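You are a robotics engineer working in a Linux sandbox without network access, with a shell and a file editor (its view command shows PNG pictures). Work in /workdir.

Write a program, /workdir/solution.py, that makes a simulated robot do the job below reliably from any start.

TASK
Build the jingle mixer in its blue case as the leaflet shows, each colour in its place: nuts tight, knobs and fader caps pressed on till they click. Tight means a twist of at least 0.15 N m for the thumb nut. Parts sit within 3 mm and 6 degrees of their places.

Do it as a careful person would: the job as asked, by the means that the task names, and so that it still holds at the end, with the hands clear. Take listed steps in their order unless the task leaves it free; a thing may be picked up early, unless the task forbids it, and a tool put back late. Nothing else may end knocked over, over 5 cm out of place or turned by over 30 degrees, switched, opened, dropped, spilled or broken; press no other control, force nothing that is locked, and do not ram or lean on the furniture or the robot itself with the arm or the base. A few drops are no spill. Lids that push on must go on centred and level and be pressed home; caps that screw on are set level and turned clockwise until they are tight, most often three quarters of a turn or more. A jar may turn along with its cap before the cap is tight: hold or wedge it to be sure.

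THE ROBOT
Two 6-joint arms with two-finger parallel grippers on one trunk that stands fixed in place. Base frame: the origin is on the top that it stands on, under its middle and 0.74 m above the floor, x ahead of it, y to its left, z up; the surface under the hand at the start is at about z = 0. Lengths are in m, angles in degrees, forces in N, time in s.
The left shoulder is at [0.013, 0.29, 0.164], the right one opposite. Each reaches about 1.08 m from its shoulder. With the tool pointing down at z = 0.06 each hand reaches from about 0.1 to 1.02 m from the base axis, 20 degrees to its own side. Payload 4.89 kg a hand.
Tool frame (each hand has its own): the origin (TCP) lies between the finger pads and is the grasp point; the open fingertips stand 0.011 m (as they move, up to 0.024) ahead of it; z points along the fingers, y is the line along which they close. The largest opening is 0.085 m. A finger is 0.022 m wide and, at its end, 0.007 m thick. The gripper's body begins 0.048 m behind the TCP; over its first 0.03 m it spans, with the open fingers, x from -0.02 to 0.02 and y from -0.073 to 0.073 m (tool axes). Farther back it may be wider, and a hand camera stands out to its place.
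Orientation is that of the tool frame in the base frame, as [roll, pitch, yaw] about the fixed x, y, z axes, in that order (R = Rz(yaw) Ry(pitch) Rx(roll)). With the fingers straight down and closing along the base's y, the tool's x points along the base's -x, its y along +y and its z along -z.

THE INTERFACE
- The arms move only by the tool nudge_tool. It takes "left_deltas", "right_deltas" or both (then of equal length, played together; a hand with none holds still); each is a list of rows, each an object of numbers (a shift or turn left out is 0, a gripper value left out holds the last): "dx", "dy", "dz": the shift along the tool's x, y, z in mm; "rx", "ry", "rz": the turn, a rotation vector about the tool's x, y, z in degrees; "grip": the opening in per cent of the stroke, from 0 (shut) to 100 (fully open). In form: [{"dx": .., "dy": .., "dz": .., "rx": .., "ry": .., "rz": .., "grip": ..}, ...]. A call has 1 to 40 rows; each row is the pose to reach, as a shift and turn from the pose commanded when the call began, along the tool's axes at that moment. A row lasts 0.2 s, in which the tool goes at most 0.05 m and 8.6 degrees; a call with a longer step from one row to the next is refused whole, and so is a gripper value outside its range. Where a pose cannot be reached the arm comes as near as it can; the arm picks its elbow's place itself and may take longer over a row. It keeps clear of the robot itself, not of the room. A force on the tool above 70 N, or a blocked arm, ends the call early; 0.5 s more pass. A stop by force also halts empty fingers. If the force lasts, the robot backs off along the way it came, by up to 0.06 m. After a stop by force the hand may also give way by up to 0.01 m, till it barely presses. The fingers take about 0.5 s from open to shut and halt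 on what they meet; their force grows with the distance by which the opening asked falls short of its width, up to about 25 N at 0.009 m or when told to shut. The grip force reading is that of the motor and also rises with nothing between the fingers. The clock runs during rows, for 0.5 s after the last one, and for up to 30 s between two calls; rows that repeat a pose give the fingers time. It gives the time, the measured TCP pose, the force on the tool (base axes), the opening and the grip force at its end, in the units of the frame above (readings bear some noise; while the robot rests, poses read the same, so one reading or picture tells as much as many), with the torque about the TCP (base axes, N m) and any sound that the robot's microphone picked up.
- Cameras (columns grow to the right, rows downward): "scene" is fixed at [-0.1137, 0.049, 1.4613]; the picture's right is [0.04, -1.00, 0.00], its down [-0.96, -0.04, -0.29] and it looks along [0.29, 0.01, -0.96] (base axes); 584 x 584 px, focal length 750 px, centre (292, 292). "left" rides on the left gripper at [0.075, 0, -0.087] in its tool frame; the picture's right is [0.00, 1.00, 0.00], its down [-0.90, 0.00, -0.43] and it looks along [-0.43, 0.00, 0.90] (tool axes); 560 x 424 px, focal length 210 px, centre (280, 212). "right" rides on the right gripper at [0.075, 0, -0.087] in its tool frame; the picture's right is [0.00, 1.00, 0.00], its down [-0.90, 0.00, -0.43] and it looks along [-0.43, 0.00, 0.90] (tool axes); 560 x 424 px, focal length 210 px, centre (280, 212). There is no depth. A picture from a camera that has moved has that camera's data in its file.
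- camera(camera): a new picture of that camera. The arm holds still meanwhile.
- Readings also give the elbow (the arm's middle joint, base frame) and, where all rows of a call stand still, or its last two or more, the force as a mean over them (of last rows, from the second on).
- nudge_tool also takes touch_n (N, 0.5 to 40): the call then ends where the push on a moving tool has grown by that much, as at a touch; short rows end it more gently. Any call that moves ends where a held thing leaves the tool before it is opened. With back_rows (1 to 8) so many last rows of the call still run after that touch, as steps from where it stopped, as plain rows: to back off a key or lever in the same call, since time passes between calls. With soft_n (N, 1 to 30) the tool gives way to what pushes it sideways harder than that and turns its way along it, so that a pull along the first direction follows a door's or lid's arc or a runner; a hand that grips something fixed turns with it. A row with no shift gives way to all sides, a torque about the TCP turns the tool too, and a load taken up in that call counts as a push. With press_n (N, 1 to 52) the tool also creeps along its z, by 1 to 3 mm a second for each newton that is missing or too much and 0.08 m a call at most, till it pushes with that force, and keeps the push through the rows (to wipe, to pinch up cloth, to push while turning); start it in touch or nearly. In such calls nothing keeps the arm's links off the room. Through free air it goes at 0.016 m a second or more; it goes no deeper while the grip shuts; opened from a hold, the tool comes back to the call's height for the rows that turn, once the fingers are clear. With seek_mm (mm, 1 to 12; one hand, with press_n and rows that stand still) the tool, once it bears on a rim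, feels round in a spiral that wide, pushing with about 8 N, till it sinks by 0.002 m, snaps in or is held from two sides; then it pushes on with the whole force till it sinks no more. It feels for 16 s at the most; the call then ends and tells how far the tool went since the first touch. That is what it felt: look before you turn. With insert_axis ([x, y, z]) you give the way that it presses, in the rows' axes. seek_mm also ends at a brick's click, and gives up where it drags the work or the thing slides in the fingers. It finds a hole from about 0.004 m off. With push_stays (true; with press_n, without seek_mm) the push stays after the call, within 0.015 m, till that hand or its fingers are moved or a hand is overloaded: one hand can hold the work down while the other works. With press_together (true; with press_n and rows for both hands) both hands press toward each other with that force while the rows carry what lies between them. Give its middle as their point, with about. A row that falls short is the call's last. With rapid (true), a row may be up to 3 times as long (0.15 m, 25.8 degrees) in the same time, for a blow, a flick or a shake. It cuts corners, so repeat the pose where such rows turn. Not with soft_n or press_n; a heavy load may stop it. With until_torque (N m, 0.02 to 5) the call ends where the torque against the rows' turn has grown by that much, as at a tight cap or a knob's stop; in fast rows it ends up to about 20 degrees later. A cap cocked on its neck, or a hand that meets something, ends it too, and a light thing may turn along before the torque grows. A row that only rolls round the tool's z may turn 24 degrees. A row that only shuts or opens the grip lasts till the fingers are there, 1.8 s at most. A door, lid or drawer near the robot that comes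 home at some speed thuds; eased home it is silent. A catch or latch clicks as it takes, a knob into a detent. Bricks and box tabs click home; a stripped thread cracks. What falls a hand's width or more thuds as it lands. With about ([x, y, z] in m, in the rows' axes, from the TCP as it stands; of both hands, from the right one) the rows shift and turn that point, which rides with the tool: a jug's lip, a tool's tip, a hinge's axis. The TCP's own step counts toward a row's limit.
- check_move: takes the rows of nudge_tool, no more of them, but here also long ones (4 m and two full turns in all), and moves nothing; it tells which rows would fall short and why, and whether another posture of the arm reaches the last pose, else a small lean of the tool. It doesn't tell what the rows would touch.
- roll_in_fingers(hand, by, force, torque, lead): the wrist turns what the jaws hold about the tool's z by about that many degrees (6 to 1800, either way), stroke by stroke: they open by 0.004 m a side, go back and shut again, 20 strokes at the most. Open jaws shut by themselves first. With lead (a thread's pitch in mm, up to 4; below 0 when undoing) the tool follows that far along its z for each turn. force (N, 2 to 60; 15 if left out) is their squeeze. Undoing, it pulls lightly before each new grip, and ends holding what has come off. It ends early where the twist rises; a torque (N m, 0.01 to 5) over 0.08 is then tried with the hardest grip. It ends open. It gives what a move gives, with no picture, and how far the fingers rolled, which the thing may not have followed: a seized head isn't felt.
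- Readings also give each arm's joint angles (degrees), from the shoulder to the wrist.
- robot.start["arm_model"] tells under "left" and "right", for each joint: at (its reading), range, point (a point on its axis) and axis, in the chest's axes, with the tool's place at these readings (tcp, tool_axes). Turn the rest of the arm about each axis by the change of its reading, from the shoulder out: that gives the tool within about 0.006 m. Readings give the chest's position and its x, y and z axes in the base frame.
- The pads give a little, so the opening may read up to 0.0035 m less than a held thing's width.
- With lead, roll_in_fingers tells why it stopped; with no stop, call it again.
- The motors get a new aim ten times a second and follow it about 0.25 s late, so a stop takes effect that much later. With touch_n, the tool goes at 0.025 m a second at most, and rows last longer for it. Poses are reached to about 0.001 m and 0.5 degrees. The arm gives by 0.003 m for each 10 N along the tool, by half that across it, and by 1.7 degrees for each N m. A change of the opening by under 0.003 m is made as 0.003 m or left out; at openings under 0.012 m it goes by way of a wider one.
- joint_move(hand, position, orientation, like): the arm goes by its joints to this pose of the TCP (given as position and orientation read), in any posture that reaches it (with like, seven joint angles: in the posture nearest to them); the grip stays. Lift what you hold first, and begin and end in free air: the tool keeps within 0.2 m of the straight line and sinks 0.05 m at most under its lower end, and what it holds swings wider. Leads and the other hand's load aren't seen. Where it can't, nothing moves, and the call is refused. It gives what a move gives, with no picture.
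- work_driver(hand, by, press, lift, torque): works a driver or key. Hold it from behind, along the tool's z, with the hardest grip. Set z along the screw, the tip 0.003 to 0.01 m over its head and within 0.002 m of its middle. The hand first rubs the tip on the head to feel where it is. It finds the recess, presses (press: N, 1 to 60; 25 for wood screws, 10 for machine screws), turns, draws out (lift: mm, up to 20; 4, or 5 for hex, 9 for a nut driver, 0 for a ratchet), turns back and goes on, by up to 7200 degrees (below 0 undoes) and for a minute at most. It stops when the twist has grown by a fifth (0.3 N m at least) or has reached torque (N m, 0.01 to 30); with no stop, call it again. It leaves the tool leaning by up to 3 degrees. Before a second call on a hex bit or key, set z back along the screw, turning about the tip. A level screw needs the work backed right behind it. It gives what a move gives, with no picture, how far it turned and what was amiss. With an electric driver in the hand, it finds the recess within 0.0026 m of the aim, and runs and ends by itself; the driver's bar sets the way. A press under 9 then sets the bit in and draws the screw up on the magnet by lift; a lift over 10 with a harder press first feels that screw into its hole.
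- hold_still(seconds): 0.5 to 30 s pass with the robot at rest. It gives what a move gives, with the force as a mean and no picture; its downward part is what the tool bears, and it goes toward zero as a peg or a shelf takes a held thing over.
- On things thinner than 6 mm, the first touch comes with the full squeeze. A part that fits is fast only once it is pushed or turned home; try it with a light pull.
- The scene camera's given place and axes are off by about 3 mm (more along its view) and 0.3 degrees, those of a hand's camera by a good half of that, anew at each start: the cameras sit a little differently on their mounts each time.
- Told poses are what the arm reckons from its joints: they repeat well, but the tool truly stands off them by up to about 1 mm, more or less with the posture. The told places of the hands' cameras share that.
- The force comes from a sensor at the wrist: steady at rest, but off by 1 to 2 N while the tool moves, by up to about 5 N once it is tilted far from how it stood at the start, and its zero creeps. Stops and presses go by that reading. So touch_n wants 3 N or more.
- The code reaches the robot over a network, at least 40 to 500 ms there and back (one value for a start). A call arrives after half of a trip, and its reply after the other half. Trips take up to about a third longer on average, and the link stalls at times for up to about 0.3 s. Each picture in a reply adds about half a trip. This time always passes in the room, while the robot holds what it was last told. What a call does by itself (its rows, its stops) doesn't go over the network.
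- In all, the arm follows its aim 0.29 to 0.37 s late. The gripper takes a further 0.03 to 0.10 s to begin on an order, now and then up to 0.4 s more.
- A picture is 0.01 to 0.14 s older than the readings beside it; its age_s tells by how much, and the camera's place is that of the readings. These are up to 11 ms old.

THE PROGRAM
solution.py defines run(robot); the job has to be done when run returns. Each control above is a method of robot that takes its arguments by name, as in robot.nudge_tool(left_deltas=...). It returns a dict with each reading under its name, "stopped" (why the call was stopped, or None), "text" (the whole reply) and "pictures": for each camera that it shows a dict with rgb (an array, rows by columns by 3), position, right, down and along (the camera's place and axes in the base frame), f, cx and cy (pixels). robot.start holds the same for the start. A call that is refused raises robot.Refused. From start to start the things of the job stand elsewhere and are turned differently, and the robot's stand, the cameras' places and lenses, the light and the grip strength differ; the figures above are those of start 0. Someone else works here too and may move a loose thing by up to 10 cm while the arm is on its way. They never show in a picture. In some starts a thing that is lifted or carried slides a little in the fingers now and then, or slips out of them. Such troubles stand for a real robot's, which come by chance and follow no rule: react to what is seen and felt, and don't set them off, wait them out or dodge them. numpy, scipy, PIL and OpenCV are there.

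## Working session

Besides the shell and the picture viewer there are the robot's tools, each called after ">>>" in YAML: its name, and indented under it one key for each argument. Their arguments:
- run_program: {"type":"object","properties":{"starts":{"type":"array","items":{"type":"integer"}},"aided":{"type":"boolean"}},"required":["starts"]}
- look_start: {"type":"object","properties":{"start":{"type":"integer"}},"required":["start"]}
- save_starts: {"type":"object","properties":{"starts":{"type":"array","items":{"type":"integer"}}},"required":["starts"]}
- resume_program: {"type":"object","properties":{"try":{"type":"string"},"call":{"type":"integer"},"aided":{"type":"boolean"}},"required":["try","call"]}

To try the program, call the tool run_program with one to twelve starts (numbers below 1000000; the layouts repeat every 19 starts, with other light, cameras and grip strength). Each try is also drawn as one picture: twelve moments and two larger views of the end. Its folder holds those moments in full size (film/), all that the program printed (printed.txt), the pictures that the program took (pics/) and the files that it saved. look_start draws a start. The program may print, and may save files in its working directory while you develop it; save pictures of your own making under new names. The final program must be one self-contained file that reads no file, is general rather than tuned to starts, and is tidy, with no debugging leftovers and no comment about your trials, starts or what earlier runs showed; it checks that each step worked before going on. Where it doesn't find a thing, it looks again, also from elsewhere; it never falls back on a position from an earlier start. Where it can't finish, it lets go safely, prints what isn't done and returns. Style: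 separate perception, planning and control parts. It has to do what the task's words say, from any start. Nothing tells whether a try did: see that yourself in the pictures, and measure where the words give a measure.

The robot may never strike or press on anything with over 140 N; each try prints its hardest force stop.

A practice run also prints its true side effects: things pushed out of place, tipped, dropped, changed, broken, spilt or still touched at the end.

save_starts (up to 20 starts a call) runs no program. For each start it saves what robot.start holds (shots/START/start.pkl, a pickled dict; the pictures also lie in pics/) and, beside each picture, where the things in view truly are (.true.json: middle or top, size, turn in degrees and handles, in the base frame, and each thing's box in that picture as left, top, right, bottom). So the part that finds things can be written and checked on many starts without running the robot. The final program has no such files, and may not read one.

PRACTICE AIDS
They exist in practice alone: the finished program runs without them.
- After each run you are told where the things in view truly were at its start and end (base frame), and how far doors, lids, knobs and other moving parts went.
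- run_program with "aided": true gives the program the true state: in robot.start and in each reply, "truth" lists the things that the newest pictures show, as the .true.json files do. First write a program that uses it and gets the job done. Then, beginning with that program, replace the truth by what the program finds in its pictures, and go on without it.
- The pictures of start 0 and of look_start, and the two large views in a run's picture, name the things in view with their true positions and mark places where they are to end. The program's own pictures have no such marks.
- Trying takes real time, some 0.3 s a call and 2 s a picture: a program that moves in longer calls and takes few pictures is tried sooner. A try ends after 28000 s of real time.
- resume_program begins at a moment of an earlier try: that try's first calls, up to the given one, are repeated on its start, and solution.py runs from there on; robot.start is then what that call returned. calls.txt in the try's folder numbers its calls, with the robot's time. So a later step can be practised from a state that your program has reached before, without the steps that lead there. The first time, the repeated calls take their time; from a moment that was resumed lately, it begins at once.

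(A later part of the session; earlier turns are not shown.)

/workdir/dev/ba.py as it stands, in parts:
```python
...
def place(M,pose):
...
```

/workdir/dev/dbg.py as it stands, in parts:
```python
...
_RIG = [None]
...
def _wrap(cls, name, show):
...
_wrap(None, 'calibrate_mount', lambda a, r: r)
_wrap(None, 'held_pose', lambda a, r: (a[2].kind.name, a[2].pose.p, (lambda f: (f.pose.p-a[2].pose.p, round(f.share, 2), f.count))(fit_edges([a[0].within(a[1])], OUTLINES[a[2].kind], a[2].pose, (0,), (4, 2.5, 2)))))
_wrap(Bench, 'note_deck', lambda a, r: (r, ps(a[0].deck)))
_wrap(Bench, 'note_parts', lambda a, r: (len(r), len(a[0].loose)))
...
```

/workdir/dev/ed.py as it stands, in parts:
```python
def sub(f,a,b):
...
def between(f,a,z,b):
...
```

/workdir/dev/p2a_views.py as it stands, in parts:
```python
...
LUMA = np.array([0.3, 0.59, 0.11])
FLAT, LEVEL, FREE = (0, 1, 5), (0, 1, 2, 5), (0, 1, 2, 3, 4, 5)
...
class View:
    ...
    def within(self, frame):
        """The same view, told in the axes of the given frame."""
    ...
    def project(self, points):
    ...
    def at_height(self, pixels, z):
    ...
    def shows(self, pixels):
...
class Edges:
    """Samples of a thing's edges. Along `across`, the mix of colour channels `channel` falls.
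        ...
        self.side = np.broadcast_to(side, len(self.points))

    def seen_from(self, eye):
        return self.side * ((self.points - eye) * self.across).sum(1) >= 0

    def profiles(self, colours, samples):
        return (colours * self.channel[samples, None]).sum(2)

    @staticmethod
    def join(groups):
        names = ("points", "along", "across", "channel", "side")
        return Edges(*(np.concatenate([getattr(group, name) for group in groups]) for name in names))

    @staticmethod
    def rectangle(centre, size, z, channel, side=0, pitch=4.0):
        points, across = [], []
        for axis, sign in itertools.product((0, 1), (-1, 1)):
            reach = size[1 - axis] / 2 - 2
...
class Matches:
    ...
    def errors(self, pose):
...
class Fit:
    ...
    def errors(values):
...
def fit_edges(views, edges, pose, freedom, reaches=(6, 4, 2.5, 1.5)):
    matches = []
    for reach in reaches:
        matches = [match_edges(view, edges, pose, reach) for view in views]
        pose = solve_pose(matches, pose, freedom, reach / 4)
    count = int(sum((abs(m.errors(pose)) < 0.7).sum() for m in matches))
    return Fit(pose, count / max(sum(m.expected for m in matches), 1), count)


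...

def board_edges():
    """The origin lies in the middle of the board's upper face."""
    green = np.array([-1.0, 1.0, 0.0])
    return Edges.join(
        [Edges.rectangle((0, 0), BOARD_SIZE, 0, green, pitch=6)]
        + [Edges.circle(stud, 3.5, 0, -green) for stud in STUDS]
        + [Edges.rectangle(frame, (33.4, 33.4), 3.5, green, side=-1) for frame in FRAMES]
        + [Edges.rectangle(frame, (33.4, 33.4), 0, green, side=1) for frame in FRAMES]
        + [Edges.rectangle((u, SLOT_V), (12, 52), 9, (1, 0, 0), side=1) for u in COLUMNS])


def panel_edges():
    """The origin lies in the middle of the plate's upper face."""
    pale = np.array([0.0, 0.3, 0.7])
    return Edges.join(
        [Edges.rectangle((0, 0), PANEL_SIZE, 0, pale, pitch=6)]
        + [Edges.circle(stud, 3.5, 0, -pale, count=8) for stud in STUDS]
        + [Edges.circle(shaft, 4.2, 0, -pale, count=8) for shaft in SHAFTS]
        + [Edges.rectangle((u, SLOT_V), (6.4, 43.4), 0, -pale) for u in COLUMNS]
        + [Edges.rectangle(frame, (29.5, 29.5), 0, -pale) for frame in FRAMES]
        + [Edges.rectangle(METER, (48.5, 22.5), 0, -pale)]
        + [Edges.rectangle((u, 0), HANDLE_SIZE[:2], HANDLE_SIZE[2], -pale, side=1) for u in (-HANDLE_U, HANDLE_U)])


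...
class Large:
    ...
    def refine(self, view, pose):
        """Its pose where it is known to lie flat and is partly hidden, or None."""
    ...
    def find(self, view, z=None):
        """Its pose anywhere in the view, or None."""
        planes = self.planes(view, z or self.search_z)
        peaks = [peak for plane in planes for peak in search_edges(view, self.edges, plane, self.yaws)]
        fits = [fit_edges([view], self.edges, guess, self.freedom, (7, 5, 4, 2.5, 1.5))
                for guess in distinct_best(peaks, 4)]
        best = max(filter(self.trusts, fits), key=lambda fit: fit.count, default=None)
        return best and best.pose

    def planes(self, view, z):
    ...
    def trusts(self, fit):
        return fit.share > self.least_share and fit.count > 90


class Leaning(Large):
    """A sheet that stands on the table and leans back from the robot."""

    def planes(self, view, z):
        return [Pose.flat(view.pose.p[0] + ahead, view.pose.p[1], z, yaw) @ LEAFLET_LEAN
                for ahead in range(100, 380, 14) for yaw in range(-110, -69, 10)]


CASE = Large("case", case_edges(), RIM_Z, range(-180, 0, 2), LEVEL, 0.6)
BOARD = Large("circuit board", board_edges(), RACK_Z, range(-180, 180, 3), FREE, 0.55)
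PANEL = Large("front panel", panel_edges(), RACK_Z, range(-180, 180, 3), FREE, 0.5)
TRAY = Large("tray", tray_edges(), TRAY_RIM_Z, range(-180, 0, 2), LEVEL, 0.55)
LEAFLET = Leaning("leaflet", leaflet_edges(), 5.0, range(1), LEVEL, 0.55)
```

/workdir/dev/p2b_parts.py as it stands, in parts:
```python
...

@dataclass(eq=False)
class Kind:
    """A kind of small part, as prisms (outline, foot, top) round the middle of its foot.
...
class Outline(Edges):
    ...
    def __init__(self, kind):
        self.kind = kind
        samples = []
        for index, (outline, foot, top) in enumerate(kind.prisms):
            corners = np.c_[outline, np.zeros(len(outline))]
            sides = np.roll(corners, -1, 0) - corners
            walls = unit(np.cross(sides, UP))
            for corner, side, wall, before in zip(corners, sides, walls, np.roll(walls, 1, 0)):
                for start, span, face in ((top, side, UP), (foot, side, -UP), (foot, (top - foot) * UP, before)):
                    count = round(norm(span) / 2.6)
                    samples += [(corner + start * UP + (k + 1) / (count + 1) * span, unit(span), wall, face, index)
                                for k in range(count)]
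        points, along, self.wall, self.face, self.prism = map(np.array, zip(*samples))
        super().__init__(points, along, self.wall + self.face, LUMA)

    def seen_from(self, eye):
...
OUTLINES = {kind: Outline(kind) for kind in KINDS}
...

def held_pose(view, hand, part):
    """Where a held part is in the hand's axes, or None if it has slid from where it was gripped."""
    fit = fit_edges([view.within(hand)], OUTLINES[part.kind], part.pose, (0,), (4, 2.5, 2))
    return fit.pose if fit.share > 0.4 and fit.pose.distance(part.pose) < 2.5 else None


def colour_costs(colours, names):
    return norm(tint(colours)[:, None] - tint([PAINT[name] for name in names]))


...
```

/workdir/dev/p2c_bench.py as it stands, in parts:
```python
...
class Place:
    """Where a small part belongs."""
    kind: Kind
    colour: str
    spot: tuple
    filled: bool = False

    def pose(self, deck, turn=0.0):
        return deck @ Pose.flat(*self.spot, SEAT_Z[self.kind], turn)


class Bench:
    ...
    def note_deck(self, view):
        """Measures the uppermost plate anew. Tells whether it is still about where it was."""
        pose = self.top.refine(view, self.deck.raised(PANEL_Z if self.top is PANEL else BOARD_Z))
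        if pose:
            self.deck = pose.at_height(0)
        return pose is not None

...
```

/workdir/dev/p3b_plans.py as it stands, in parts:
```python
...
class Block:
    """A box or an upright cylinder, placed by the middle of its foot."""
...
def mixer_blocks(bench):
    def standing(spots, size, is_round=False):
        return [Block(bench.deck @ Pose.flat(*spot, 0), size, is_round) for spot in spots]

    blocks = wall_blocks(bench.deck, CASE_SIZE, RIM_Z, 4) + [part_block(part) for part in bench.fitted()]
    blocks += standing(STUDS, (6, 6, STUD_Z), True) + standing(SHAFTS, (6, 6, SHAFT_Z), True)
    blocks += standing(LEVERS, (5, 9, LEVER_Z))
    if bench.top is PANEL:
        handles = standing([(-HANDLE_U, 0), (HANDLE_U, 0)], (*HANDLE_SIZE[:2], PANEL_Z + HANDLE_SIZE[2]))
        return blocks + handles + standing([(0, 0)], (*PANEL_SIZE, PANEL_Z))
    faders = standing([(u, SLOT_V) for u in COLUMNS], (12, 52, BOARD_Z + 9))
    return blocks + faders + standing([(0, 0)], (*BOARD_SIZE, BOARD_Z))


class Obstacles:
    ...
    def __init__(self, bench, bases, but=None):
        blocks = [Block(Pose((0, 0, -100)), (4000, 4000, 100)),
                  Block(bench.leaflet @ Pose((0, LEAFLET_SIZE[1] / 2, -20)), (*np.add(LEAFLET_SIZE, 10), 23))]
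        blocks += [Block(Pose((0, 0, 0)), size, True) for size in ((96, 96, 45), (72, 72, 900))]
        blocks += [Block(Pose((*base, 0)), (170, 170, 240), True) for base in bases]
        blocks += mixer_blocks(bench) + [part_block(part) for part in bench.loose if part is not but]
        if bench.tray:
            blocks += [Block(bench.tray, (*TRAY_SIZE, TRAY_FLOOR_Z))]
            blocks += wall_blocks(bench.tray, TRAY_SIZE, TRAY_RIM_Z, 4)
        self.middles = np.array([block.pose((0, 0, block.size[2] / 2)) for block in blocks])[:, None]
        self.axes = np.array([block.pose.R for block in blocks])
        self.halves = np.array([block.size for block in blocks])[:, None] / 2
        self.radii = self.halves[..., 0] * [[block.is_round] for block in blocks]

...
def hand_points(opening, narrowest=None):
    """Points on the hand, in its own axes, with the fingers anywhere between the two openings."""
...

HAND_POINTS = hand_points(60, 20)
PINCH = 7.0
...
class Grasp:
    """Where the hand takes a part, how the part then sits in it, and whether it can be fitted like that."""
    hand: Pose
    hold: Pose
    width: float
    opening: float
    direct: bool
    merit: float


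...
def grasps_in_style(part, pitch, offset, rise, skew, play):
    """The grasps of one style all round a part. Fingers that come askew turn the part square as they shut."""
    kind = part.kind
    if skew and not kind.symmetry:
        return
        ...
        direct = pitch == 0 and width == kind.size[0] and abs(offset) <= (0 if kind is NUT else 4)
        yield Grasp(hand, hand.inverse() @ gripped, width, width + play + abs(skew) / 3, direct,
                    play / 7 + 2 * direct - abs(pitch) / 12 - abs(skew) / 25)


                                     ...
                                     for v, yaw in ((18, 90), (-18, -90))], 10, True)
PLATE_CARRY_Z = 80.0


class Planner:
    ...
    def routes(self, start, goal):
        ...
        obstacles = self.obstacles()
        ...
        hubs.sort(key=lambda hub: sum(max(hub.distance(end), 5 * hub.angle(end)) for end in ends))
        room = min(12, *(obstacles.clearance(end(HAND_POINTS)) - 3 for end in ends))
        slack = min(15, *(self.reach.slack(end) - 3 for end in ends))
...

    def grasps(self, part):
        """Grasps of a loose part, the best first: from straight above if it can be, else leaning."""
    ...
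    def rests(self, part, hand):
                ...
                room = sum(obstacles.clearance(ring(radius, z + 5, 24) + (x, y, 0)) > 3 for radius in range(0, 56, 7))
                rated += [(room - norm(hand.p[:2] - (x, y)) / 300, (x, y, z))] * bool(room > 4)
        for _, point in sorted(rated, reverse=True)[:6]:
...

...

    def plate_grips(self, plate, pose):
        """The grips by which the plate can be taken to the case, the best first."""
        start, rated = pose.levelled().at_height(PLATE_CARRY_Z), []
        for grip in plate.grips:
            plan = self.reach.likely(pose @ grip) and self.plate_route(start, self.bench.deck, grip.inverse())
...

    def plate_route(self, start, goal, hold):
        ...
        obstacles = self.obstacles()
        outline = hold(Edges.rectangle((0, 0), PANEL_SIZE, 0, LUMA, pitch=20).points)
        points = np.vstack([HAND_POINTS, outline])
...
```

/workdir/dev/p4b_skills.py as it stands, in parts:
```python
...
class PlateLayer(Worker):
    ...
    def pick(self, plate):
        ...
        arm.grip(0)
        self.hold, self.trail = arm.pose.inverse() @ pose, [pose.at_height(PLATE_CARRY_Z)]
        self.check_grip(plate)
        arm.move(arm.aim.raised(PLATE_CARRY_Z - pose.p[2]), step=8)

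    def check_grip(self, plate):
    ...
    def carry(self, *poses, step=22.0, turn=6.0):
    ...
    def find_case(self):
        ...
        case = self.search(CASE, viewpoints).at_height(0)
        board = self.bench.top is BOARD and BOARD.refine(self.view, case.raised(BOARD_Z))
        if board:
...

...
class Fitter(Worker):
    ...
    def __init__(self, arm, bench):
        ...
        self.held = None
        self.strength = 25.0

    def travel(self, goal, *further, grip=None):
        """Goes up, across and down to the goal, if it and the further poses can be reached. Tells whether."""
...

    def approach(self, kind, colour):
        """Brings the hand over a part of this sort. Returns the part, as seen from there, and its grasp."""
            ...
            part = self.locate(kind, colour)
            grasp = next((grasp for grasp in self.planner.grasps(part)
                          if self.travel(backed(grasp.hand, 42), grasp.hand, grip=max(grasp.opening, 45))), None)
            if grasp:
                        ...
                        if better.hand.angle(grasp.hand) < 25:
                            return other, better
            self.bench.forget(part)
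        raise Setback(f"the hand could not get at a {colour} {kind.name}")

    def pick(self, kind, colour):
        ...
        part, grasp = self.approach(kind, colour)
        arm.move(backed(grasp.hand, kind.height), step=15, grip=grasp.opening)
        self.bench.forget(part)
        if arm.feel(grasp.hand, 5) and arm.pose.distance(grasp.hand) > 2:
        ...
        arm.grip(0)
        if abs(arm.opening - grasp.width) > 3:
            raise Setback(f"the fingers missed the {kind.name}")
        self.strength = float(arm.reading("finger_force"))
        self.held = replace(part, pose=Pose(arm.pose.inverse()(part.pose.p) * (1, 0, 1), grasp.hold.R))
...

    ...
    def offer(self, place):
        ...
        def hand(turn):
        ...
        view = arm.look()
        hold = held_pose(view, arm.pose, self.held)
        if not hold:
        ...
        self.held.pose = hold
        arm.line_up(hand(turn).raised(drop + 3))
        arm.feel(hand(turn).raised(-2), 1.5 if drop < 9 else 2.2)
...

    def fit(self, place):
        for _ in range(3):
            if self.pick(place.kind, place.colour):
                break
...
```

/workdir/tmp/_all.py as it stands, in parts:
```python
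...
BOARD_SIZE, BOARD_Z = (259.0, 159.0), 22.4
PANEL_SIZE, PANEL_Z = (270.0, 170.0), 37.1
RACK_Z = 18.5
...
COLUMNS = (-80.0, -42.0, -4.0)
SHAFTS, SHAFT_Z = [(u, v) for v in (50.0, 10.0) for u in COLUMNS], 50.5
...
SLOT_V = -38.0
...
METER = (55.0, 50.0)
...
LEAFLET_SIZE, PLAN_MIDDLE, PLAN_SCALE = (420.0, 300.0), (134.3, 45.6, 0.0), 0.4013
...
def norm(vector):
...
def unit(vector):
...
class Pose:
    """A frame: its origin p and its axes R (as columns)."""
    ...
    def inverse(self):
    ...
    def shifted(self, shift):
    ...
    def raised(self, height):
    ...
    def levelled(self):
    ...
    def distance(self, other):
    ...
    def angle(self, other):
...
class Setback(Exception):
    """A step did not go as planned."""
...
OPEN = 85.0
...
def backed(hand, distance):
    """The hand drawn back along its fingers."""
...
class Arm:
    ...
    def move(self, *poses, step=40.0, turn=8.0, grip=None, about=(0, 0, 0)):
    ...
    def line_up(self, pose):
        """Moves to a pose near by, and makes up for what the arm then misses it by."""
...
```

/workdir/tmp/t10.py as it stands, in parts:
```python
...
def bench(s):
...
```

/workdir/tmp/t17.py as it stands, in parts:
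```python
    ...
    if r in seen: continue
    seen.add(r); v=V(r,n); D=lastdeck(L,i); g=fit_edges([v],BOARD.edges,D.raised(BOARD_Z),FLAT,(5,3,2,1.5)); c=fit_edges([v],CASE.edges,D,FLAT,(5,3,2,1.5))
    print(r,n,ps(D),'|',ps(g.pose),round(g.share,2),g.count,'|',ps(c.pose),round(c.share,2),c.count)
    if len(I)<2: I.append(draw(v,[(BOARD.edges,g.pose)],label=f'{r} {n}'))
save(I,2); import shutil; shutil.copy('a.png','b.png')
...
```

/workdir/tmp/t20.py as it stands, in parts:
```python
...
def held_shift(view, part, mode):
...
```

```bash
cd /workdir/dev; python - <<'E'
from ed import *
between('p2a_views.py','''    green = np.array([-1.0, 1.0, 0.0])''','def panel_edges','''    green, bright = np.array([0.0, 1.0, -0.3]), np.array([1.0, 0.0, 0.0])
    blocks = [(METER, (45.2, 19), 17.3), (np.mean(FRAMES, 0), (80.2, 80.2), 4.2)]
    return Edges.join(
        [Edges.rectangle((0, 0), BOARD_SIZE, 0, green if in_case else (-1, 1, 0), pitch=6)]
        + [Edges.rectangle(frame, (33.3, 33.3), z, green, side, pitch=8 if in_case else 4)
           for frame in FRAMES for z, side in ((3.3, -1), (0, 1))]
        + [Edges.rectangle(centre, size, z, -green, side)
           for centre, size, height in blocks for z, side in ((height, 1), (0, -1))]
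        + [Edges.rectangle(shaft, (15.9, 15.9), 9.4, bright) for shaft in SHAFTS]
        + [Edges.rectangle((u, SLOT_V), (11.7, 51.6), 8.6, bright) for u in COLUMNS])


''')
sub('p2a_views.py','def board_edges():','def board_edges(in_case):')
sub('p2a_views.py','''BOARD = Large("circuit board", board_edges(), RACK_Z, range(-180, 180, 3), FREE, 0.55)
''','''BOARD = Large("circuit board", board_edges(False), RACK_Z, range(-180, 180, 3), FREE, 0.5)
LAID_BOARD = replace(BOARD, edges=board_edges(True))
''')
sub('p2a_views.py','''        best = max(filter(self.trusts, fits), key=lambda fit: fit.count, default=None)
        return best and best.pose
''','''        fits = [fit for fit in fits if self.trusts(fit) and self.looks_right(view, fit.pose)]
        return max(fits, key=lambda fit: fit.count).pose if fits else None
''')
sub('p2a_views.py','''        return fit.share > self.least_share and fit.count > 90

''','''        return fit.share > self.least_share and fit.count > 90

    def looks_right(self, view, pose):
        return True


class BlueCase(Large):
    """The case has the tray's length, and is told from it by its blue rim."""

    def looks_right(self, view, pose):
        pixels = view.project(pose(self.edges.points - 1.5 * self.edges.across))
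        red, _, blue = np.median(view.colours(pixels[view.shows(pixels)]), 0)
        return blue > 1.2 * red and abs(pose.p[2]) < 12

''')
sub('p2a_views.py','CASE = Large(','CASE = BlueCase(')
sub('p2a_views.py','''    count = int(sum((abs(m.errors(pose)) < 0.7).sum() for m in matches))
''','''    count = int(sum((abs(m.errors(pose)) < edges.tolerance(m.view, pose)).sum() for m in matches))
''')
sub('p2a_views.py','''    @staticmethod
    def join(groups):''','''    def tolerance(self, view, pose):
        """How many pixels an edge may be off. Rounded corners show more from near by."""
        return max(0.7, (0.5 + 0.5 * view.focal / view.pose.distance(pose)) * bool(self.swell))

    @staticmethod
    def join(groups):''')
sub('p2b_parts.py','''                    count = round(norm(span) / 2.6)''','''                    count = round(norm(span * (1, 1, 0.6)) / 2.6)''')
between('p2b_parts.py','def held_pose','def colour_costs','''def held_shift(view, part):
    """How far a held part seems shifted along the hand's x. View and part are in the hand's axes."""
    edges = OUTLINES[part.kind]
    seen = edges.seen_from(part.pose.inverse()(view.pose.p)) | (edges.points[:, 2] > part.kind.height - 1)
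    points = part.pose(edges.points[seen & (abs(edges.along @ part.pose.R[1]) > 0.7)])
    points = points[abs(points[:, 1]) < part.kind.size[0] / 2 - 2.5]
    shifts = np.arange(-9, 9.1, 0.2)
    colours = view.colours(view.project(points + shifts[:, None, None] * (1, 0, 0)))
    steps, shifts = norm(colours[6:] - colours[:-6]), shifts[3:-3]
    return shifts[((steps / (steps + 20)).mean(1) - 0.01 * abs(shifts)).argmax()]


''')
sub('p2c_bench.py','''        pose = self.top.refine(view, self.deck.raised(PANEL_Z if self.top is PANEL else BOARD_Z))
''','''        thing, z = {CASE.name: (CASE, 0), BOARD.name: (LAID_BOARD, BOARD_Z), PANEL.name: (PANEL, PANEL_Z)}[self.top.name]
        pose = thing.refine(view, self.deck.raised(z))
''')
sub('p2c_bench.py','{CASE.name: (CASE, 0), BOARD.name: (LAID_BOARD, BOARD_Z), PANEL.name: (PANEL, PANEL_Z)}[self.top.name]','{CASE: (CASE, 0), BOARD: (LAID_BOARD, BOARD_Z), PANEL: (PANEL, PANEL_Z)}[self.top]')
sub('p2a_views.py','''@dataclass
class Large:''','''@dataclass(eq=False)
class Large:''')
sub('p4b_skills.py','BOARD and BOARD.refine(','BOARD and LAID_BOARD.refine(')
# obstacles
sub('p3b_plans.py','''Block(bench.leaflet @ Pose((0, LEAFLET_SIZE[1] / 2, -20)), (*np.add(LEAFLET_SIZE, 10), 23))]''',
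 '''Block(bench.leaflet @ Pose((0, LEAFLET_SIZE[1] / 2, -100)), (*np.add(LEAFLET_SIZE, 14), 105))]''')
sub('p3b_plans.py','HAND_POINTS = hand_points(60, 20)','HAND_POINTS = hand_points(OPEN, 20)')
sub('p3b_plans.py','room = min(12, *(','room = min(22, *(')
sub('p3b_plans.py','''    faders = standing([(u, SLOT_V) for u in COLUMNS], (12, 52, BOARD_Z + 9))
    return blocks + faders + standing([(0, 0)], (*BOARD_SIZE, BOARD_Z))''','''    blocks += standing([(u, SLOT_V) for u in COLUMNS], (12, 52, BOARD_Z + 9)) + standing(SHAFTS, (16, 16, BOARD_Z + 10))
    return blocks + standing([METER], (46, 20, BOARD_Z + 18)) + standing([(0, 0)], (*BOARD_SIZE, BOARD_Z))''')
sub('p3b_plans.py','''                rated += [(room - norm(hand.p[:2] - (x, y)) / 300, (x, y, z))] * bool(room > 4)''',
'''                behind = max(x + 60 - self.bench.leaflet.p[0], 0)
                rated += [(room - norm(hand.p[:2] - (x, y)) / 300 - behind / 15, (x, y, z))] * bool(room > 4)''')
sub('p3b_plans.py','''    def plate_grips(self, plate, pose):
        """The grips by which the plate can be taken to the case, the best first."""
        start, rated = pose.levelled().at_height(PLATE_CARRY_Z), []
''','''    def plate_lift(self, pose):
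        """The poses by which a plate is lifted: first out from under the arm's shoulder, then up."""
        outward = pose(PLATE_OUTLINE)[:, :2] - self.reach.base
        nearest = outward[norm(outward).argmin()]
        clear = pose.shifted((*unit(nearest) * max(100 - norm(nearest), 0), 9))
        return [pose.raised(4), clear, clear.at_height(PLATE_CARRY_Z)]

    def plate_grips(self, plate, pose):
        """The grips by which the plate can be taken to the case, the best first."""
        start, rated = self.plate_lift(pose)[-1].levelled(), []
''')
sub('p3b_plans.py','''PLATE_CARRY_Z = 80.0
''','''PLATE_OUTLINE = Edges.rectangle((0, 0), PANEL_SIZE, 0, LUMA, pitch=20).points
PLATE_CARRY_Z = 80.0
''')
sub('p3b_plans.py','hold(Edges.rectangle((0, 0), PANEL_SIZE, 0, LUMA, pitch=20).points)','hold(PLATE_OUTLINE)')
sub('p4b_skills.py','''@ pose, [pose.at_height(PLATE_CARRY_Z)]
        self.check_grip(plate)
        arm.move(arm.aim.raised(PLATE_CARRY_Z - pose.p[2]), step=8)''','''@ pose, self.planner.plate_lift(pose)
        self.check_grip(plate)
        self.carry(*self.trail, step=8)''')
# grasps
sub('p3b_plans.py','''    width: float
    opening: float
    direct: bool''','''    width: float
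    leeway: float
    opening: float
    direct: bool''')
sub('p3b_plans.py','''gripped, width, width + play''','''gripped, width, 3 + abs(skew) / 4, width + play''')
sub('p3b_plans.py','''    """The grasps of one style all round a part. Fingers that come askew turn the part square as they shut."""''','''    """The grasps of one style all round a part. Fingers that come askew may turn it square as they shut."""''')
sub('p4b_skills.py','abs(arm.opening - grasp.width) > 3:','abs(arm.opening - grasp.width) > grasp.leeway:')
between('p4b_skills.py','''        hold = held_pose(view''','''        arm.line_up(hand(turn)''','''        shift = held_shift(view.within(arm.pose), self.held)
        if abs(shift) < 2.3:
            self.held.pose = self.held.pose.shifted((0.8 * shift, 0, 0))
        elif place.attempts % 3:
            raise Setback(f"the {place.kind.name} has slid in the fingers")
        if not bench.note_deck(view):
            raise Setback("the mixer is no longer where it was")
''')
sub('p2c_bench.py','''    filled: bool = False
''','''    filled: bool = False
    attempts: int = 0
''')
sub('p4b_skills.py','''    def fit(self, place):
''','''    def fit(self, place):
        place.attempts += 1
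''')
sub('p4b_skills.py','''        self.strength = 25.0
''','''        self.strength = 25.0
        self.misses = []
''')
sub('p4b_skills.py','''            grasp = next((grasp for grasp in self.planner.grasps(part)
                          if self.travel(''','''            grasp = next((grasp for grasp in self.planner.grasps(part) if not self.keeps_missing(grasp.hand)
                          and self.travel(''')
sub('p4b_skills.py','''    def approach(self, kind, colour):''','''    def keeps_missing(self, hand):
        return sum(hand.distance(miss) < 8 and hand.angle(miss) < 10 for miss in self.misses) > 1

    def approach(self, kind, colour):''')
sub('p4b_skills.py','''                            return other, better
''','''                            return other, better
                self.misses.append(grasp.hand)
''')
sub('p4b_skills.py','''        arm.move(backed(grasp.hand, kind.height), step=15, grip=grasp.opening)
''','''        self.misses.append(grasp.hand)
        arm.move(backed(grasp.hand, kind.height), step=15, grip=grasp.opening)
''')
sub('p4b_skills.py','''        self.strength = float(''','''        self.misses.clear()
        self.strength = float(''')
between('dbg.py',"_wrap(None, 'held_pose'","_wrap(Bench, 'note_deck'","""def _inhand(part):
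    H = _RIG[0].right.pose
    return [((H.inverse()(1000*np.array(t['centre']))-part.middle).round(1), t['tilt']) for t in _RIG[0].robot.truth if norm(H.inverse()(1000*np.array(t['centre']))-part.middle) < 16]
_wrap(None, 'held_shift', lambda a, r: (a[1].kind.name, a[1].pose.p, round(r, 1), _inhand(a[1])))
""")
E
cd ../tmp; sed -i 's/fit_edges(\[v\],BOARD.edges,D/fit_edges([v],LAID_BOARD.edges,D/; s/(BOARD.edges,g.pose)/(LAID_BOARD.edges,g.pose)/' t17.py; python t17.py 2>&1 | head -12 | cut -c1-120; cd ..; python tmp/t7.py; python tmp/t10.py | sed "s/\['[^]]*\]//g" | cut -c1-260
```

```text
/workdir/tmp/t17.py:3: SyntaxWarning: invalid escape sequence '\('
  for r,i,L,n in events('029','> note_deck \(False'):
029_start39 149 [321.  108.7   0. ] yaw -90.5 tilt 0.0 | [320.8 109.2  22.4] yaw -90.2 tilt 0.0 0.48 151 | [320.8 110.3 
029_start40 150 [319.4 109.    0. ] yaw -90.0 tilt 0.0 | [319.6 109.8  22.4] yaw -90.0 tilt 0.0 0.6 180 | [320.5 110.6  
029_start41 128 [321.3  58.6   0. ] yaw -90.0 tilt 0.0 | [321.3  59.4  22.4] yaw -90.0 tilt 0.0 0.62 195 | [320.9  60.5 
029_start42 130 [271.   60.4   0. ] yaw -90.2 tilt 0.0 | [270.2  60.9  22.4] yaw -90.2 tilt 0.0 0.5 156 | [270.2  62.1  
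029_start43 134 [270.7 109.6   0. ] yaw -90.0 tilt 0.0 | [271.3 109.8  22.4] yaw -90.2 tilt 0.0 0.54 169 | [269.7 110.8 
029_start45 154 [221.2 108.5   0. ] yaw -90.5 tilt 0.0 | [220.6 109.   22.4] yaw -90.2 tilt 0.0 0.6 298 | [221.1 109.4  
029_start46 147 [318.5 108.9   0. ] yaw -90.1 tilt 0.0 | [318.7 109.4  22.4] yaw -90.1 tilt 0.0 0.56 176 | [319.3 110.5 
029_start47 133 [267.8  58.8   0. ] yaw -90.0 tilt 0.0 | [268.3  59.2  22.4] yaw -90.0 tilt 0.0 0.58 184 | [269.6  59.5 
029_start48 99 [269.2 109.8   0. ] yaw -90.0 tilt 0.0 | [269.4 110.1  22.4] yaw -90.0 tilt 0.0 0.64 200 | [269.9 111.7  
029_start49 171 [318.7  59.4   0. ] yaw -90.0 tilt 0.0 | [318.9  60.   22.4] yaw -90.1 tilt 0.0 0.59 186 | [319.9  61.1 
0.5320091467154654 13
('pad', 'green') 43 [0.81 0.91 0.99] [0.94 1.53 3.27] [0.21 0.66 1.5 ]
('pad', 'orange') 52 [0.7  0.88 0.99] [0.98 2.28 3.26] [0.3  0.74 1.16]
('pad', 'purple') 29 [0.96 0.97 1.  ] [0.82 1.65 2.86] [0.21 0.55 0.83]
('pad', 'white') 47 [0.75 0.96 1.  ] [1.24 2.79 4.75] [0.31 0.82 1.46]
('thumb nut', 'ochre') 227 [0.79 0.93 1.  ] [0.91 2.18 4.38] [0. 0. 0.]
('knob', 'red') 122 [0.63 0.97 1.  ] [1.16 2.25 4.17] [0. 0. 0.]
('knob', 'blue') 123 [0.61 0.83 1.  ] [0.98 1.93 4.59] [0. 0. 0.]
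('knob', 'yellow') 118 [0.91 1.   1.  ] [1.03 1.9  3.76] [0. 0. 0.]
('fader cap', 'red') 47 [0.67 0.85 1.  ] [0.52 1.65 2.05] [0.35 1.34 2.05]
('fader cap', 'blue') 51 [0.69 0.71 0.92] [0.53 1.21 1.69] [0.47 1.79 4.13]
('fader cap', 'yellow') 45 [0.53 0.69 0.94] [0.38 1.25 2.02] [0.32 1.74 6.59]
1 1.2 5.1   nut[ 380. -120.] ind(p0 w24.5 x-7)r2T nob[ 400. -120.] ind(p0 w20 x7)r2T cap[ 160. -140.] ind(p0 w24 x0)r2T cap[ 86. -57.]  route3,2 cap[ 160. -140.] ind(p42 w24 x-12)r2T
[-90, -90, -180, -90, 105, 41.1, 30, 41.1, 45, 41.1, -150, 46.1, 60, 45, 45, 90, 45, 45, 0, -180, -180]
2 1.1 2.9   cap[ 160. -140.] ind(p42 w24 x-12)r2T cap[ 160. -140.] ind(p15 w14 x1)r2T
3 0.4 2.8   cap[ 300. -240.] ind(p15 w14 x-9)r2T cap[ 160. -140.] ind(p30 w24 x-9)r3T
4 0.6 3.5   nut[ 465. -259.]  route3,3 nob[ 320. -280.] ind(p15 w20 x-5)r2T cap[ 260. -200.] ind(p15 w14 x-4)r2T cap[ 240. -180.] ind(p42 w24 x-12)r2T route3,2
5 0.5 3.4   cap[ 240. -180.] ind(p30 w24 x9)r3T route3,2 cap[ 240. -140.] ind(p0 w24 x0)r2T cap[ 260. -200.] ind(p15 w14 x1)r2T
6 0.3 5.2   nut[ 320. -280.] ind(p15 w24.5 x-4)r2T nob[ 320. -180.] ind(p0 w20 x7)r2T nob[ 280. -220.] ind(p15 w20 x0)r2T nob[ -25. -167.]  route3,3 nob[ 320. -280.] ind(p15 w20 x-0)r2T cap[ 240. -180.] ind(p15 w24 x-4)r2T cap[  70. -161.]  route3,3 cap[ 240. 
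7 0.6 4.3   pad[ 411. -204.]  route3,3 nob[ 280. -220.] ind(p15 w20 x0)r2T cap[ 260. -120.] ind(p15 w24 x-4)r3T route3,2
8 1.0 4.8   nut[ 420. -140.] ind(p0 w24.5 x-7)r2T cap[ 300. -220.] ind(p30 w14 x-9)r2T cap[ 160. -140.] ind(p15 w24 x1)r2T
9 0.5 4.6   nob[ 320. -280.] ind(p15 w20 x-5)r2T cap[ 280. -220.] ind(p15 w14 x1)r2T cap[ 240. -160.] ind(p15 w24 x4)r2T route3,2 cap[ 240. -180.] ind(p15 w14 x-9)r2T
10 0.5 3.1   cap[ 240. -180.] ind(p30 w24 x9)r2T route3,2 cap[ 240. -180.] ind(p15 w24 x-4)r2T
11 0.9 3.0   cap[160. -40.] ind(p30 w24 x-9)r3T cap[ 320. -280.] ind(p15 w24 x-9)r2T
12 0.2 4.2   nob[ 320. -280.] ind(p15 w20 x-5)r2T cap[ 240. -180.] ind(p30 w14 x-9)r2T cap[ 280. -220.] ind(p42 w14 x-12)r2T
13 0.6 4.8   nob[ 400. -240.] ind(p0 w20 x7)r2T cap[ 160. -140.] ind(p30 w24 x-9)r2T cap[ 160. -140.] ind(p15 w14 x-4)r2T
14 0.6 4.1   pad[ 461. -312.]  route3,3 nob[ 340. -340.] ind(p15 w20 x0)r2T cap[ 280. -220.] ind(p15 w14 x-4)r2T cap[ 320. -280.] ind(p30 w14 x-9)r2T
15 0.6 4.4   nob[-32. -94.]  routeNone,None nob[ 280. -220.] ind(p15 w20 x0)r2T cap[ 200. -160.] ind(p30 w24 x9)r3T route3,2 cap[ 37. -91.]  route3,3 cap[ 200. -160.] ind(p15 w14 x-4)r2T
16 0.5 3.6   nob[ 320. -280.] ind(p15 w20 x-5)r2T cap[ 240. -180.] ind(p30 w24 x9)r2T route3,2 cap[ 240. -180.] ind(p30 w24 x-9)r2T
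17 0.6 2.9   cap[ 160. -140.] ind(p42 w14 x-12)r2T cap[ 160. -140.] ind(p15 w14 x1)r2T
18 0.2 5.3   nut[ 260. -180.] ind(p0 w24.5 x-7)r2T nob[ 320. -280.] ind(p0 w20 x7)r2T nob[ 320. -280.] ind(p15 w20 x-5)r2T cap[ 280. -220.] ind(p15 w24 x1)r2T cap[ 240. -180.] ind(p0 w24 x7)r2T cap[ 240. -180.] ind(p30 w14 x-9)r2T
19 0.9 2.8   nob[ 300. -240.] ind(p0 w20 x7)r2T cap[ 220. -160.] ind(p15 w14 x1)r2T cap[103. -42.]  route3,2 cap[ -11. -165.]  route3,3
```

```bash
cd /workdir; ls; wc -l dev/*.py; cat dev/mk.sh; cat tmp/t10.py
```

```text
dev
dev_bak_027
log.txt
pics
runs
shots
solution.py
start0
survey
tmp
   46 dev/ba.py
   27 dev/cam.py
   70 dev/dbg.py
   12 dev/dv.py
    5 dev/ed.py
   41 dev/lib0.py
   47 dev/lib1.py
  122 dev/p1_common.py
  381 dev/p2a_views.py
  272 dev/p2b_parts.py
   75 dev/p2c_bench.py
   76 dev/p3a_reach.py
  246 dev/p3b_plans.py
  119 dev/p4a_control.py
  413 dev/p4b_skills.py
   98 dev/p5_job.py
   13 dev/vw.py
 2063 total
#!/bin/sh
cd /workdir; cat dev/p[0-9]*.py dev/dbg.py "$@" > solution.py
from ov import *
import collections
TT=pickle.load(open('tmp/parts.pkl','rb'))
st=pickle.load(open('shots/0/start.pkl','rb'))
RL,RR=Reach(st['arm_model']['left']),Reach(st['arm_model']['right'])
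def bench(s):
    w=W[s]; b=Bench(); b.deck=Pose(*w['case']).at_height(0); b.tray=Pose(*w['tray']).at_height(0); b.leaflet=Pose(*w['leaf'])
    b.loose=[Part(KINDS[k],c,Pose.flat(*p,y)) for k,c,p,y in TT[s]]
    plan={PAD:PAD.colours,NUT:NUT.colours*4,KNOB:KNOB.colours*2,CAP:CAP.colours}
    b.places=[Place(k,c,sp) for k,S in ((PAD, FRAMES), (NUT, STUDS), (KNOB, SHAFTS), (CAP, LEVERS)) for sp,c in zip(S,plan[k])]
    return b
if __name__=='__main__':
  for s in map(int,sys.argv[1:]) if sys.argv[1:] else range(1,20):
    b=bench(s); t0=time.time(); out=[]
    pl=Planner(b,RL,[RL.base,RR.base])
    for plate,f in ((BOARD_PLATE,'L3'),(PANEL_PLATE,'L2')):
        t=tr(load(f'survey/{s}/{f}.pkl'),plate.thing.name)[0]; P=Pose.flat(1000*t['centre'][0],1000*t['centre'][1],18.5,t['yaw'])
        r=[RL.likely(P@g) and pl.plate_route(P.at_height(80),b.deck,g.inverse()) for g in plate.grips]
        out.append([x and f'{len(x[0])}/{x[1]}' or '-' for x in r])
    t1=time.time(); pr=Planner(b,RR,[RL.base,RR.base]); hand=hand_pose(b.deck.p+(40,0,150)); Y=[]
    for place in b.places:
        b.top=BOARD if place.kind is PAD else PANEL
        part=b.stock(place.kind,place.colour)[0]
        g=next(pr.grasps(part),None)
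        if not g: out.append(f'NOGRASP {part.kind.name} {part.pose.p.round()}'); b.forget(part); continue
        r=next(pr.routes(hand,g.hand.raised(42)),None); b.forget(part)
        note=''
        if not g.direct:
            note+=f'ind(p{np.degrees(np.arccos(-g.hand.R[2,2])):.0f} w{g.width} x{g.hold.p[0]:.0f})'
            rest=next(pr.rests(replace(part,pose=g.hold),g.hand),None)
            if not rest: note+='NOREST'
            else:
                r1=next(pr.routes(g.hand,rest),None); note+=f'r{r1 and len(r1)}'
                part=replace(part,pose=rest@g.hold); g=next(pr.grasps(part)); note+=str(g.direct)[0]
        turn=pr.turns(place,g.hold)[0]; hand=place.pose(b.deck,turn)@g.hold.inverse(); Y.append(round(hand_yaw(hand)))
        if place.kind is NUT: Y.append(float(round(pr.lowest_spin(hand.raised(6),33)-TIP,1)))
        r2=next(pr.routes(g.hand,hand),None); place.filled=True
        if not r or not r2 or len(r)+len(r2)>4: note+=f' route{r and len(r)},{r2 and len(r2)}'
        if note: out.append(f'{part.kind.name[-3:]}{part.pose.p[:2].round()} {note}')
    print(s,round(t1-t0,1),round(time.time()-t1,1),*out)
    if s==1: print(Y)
```

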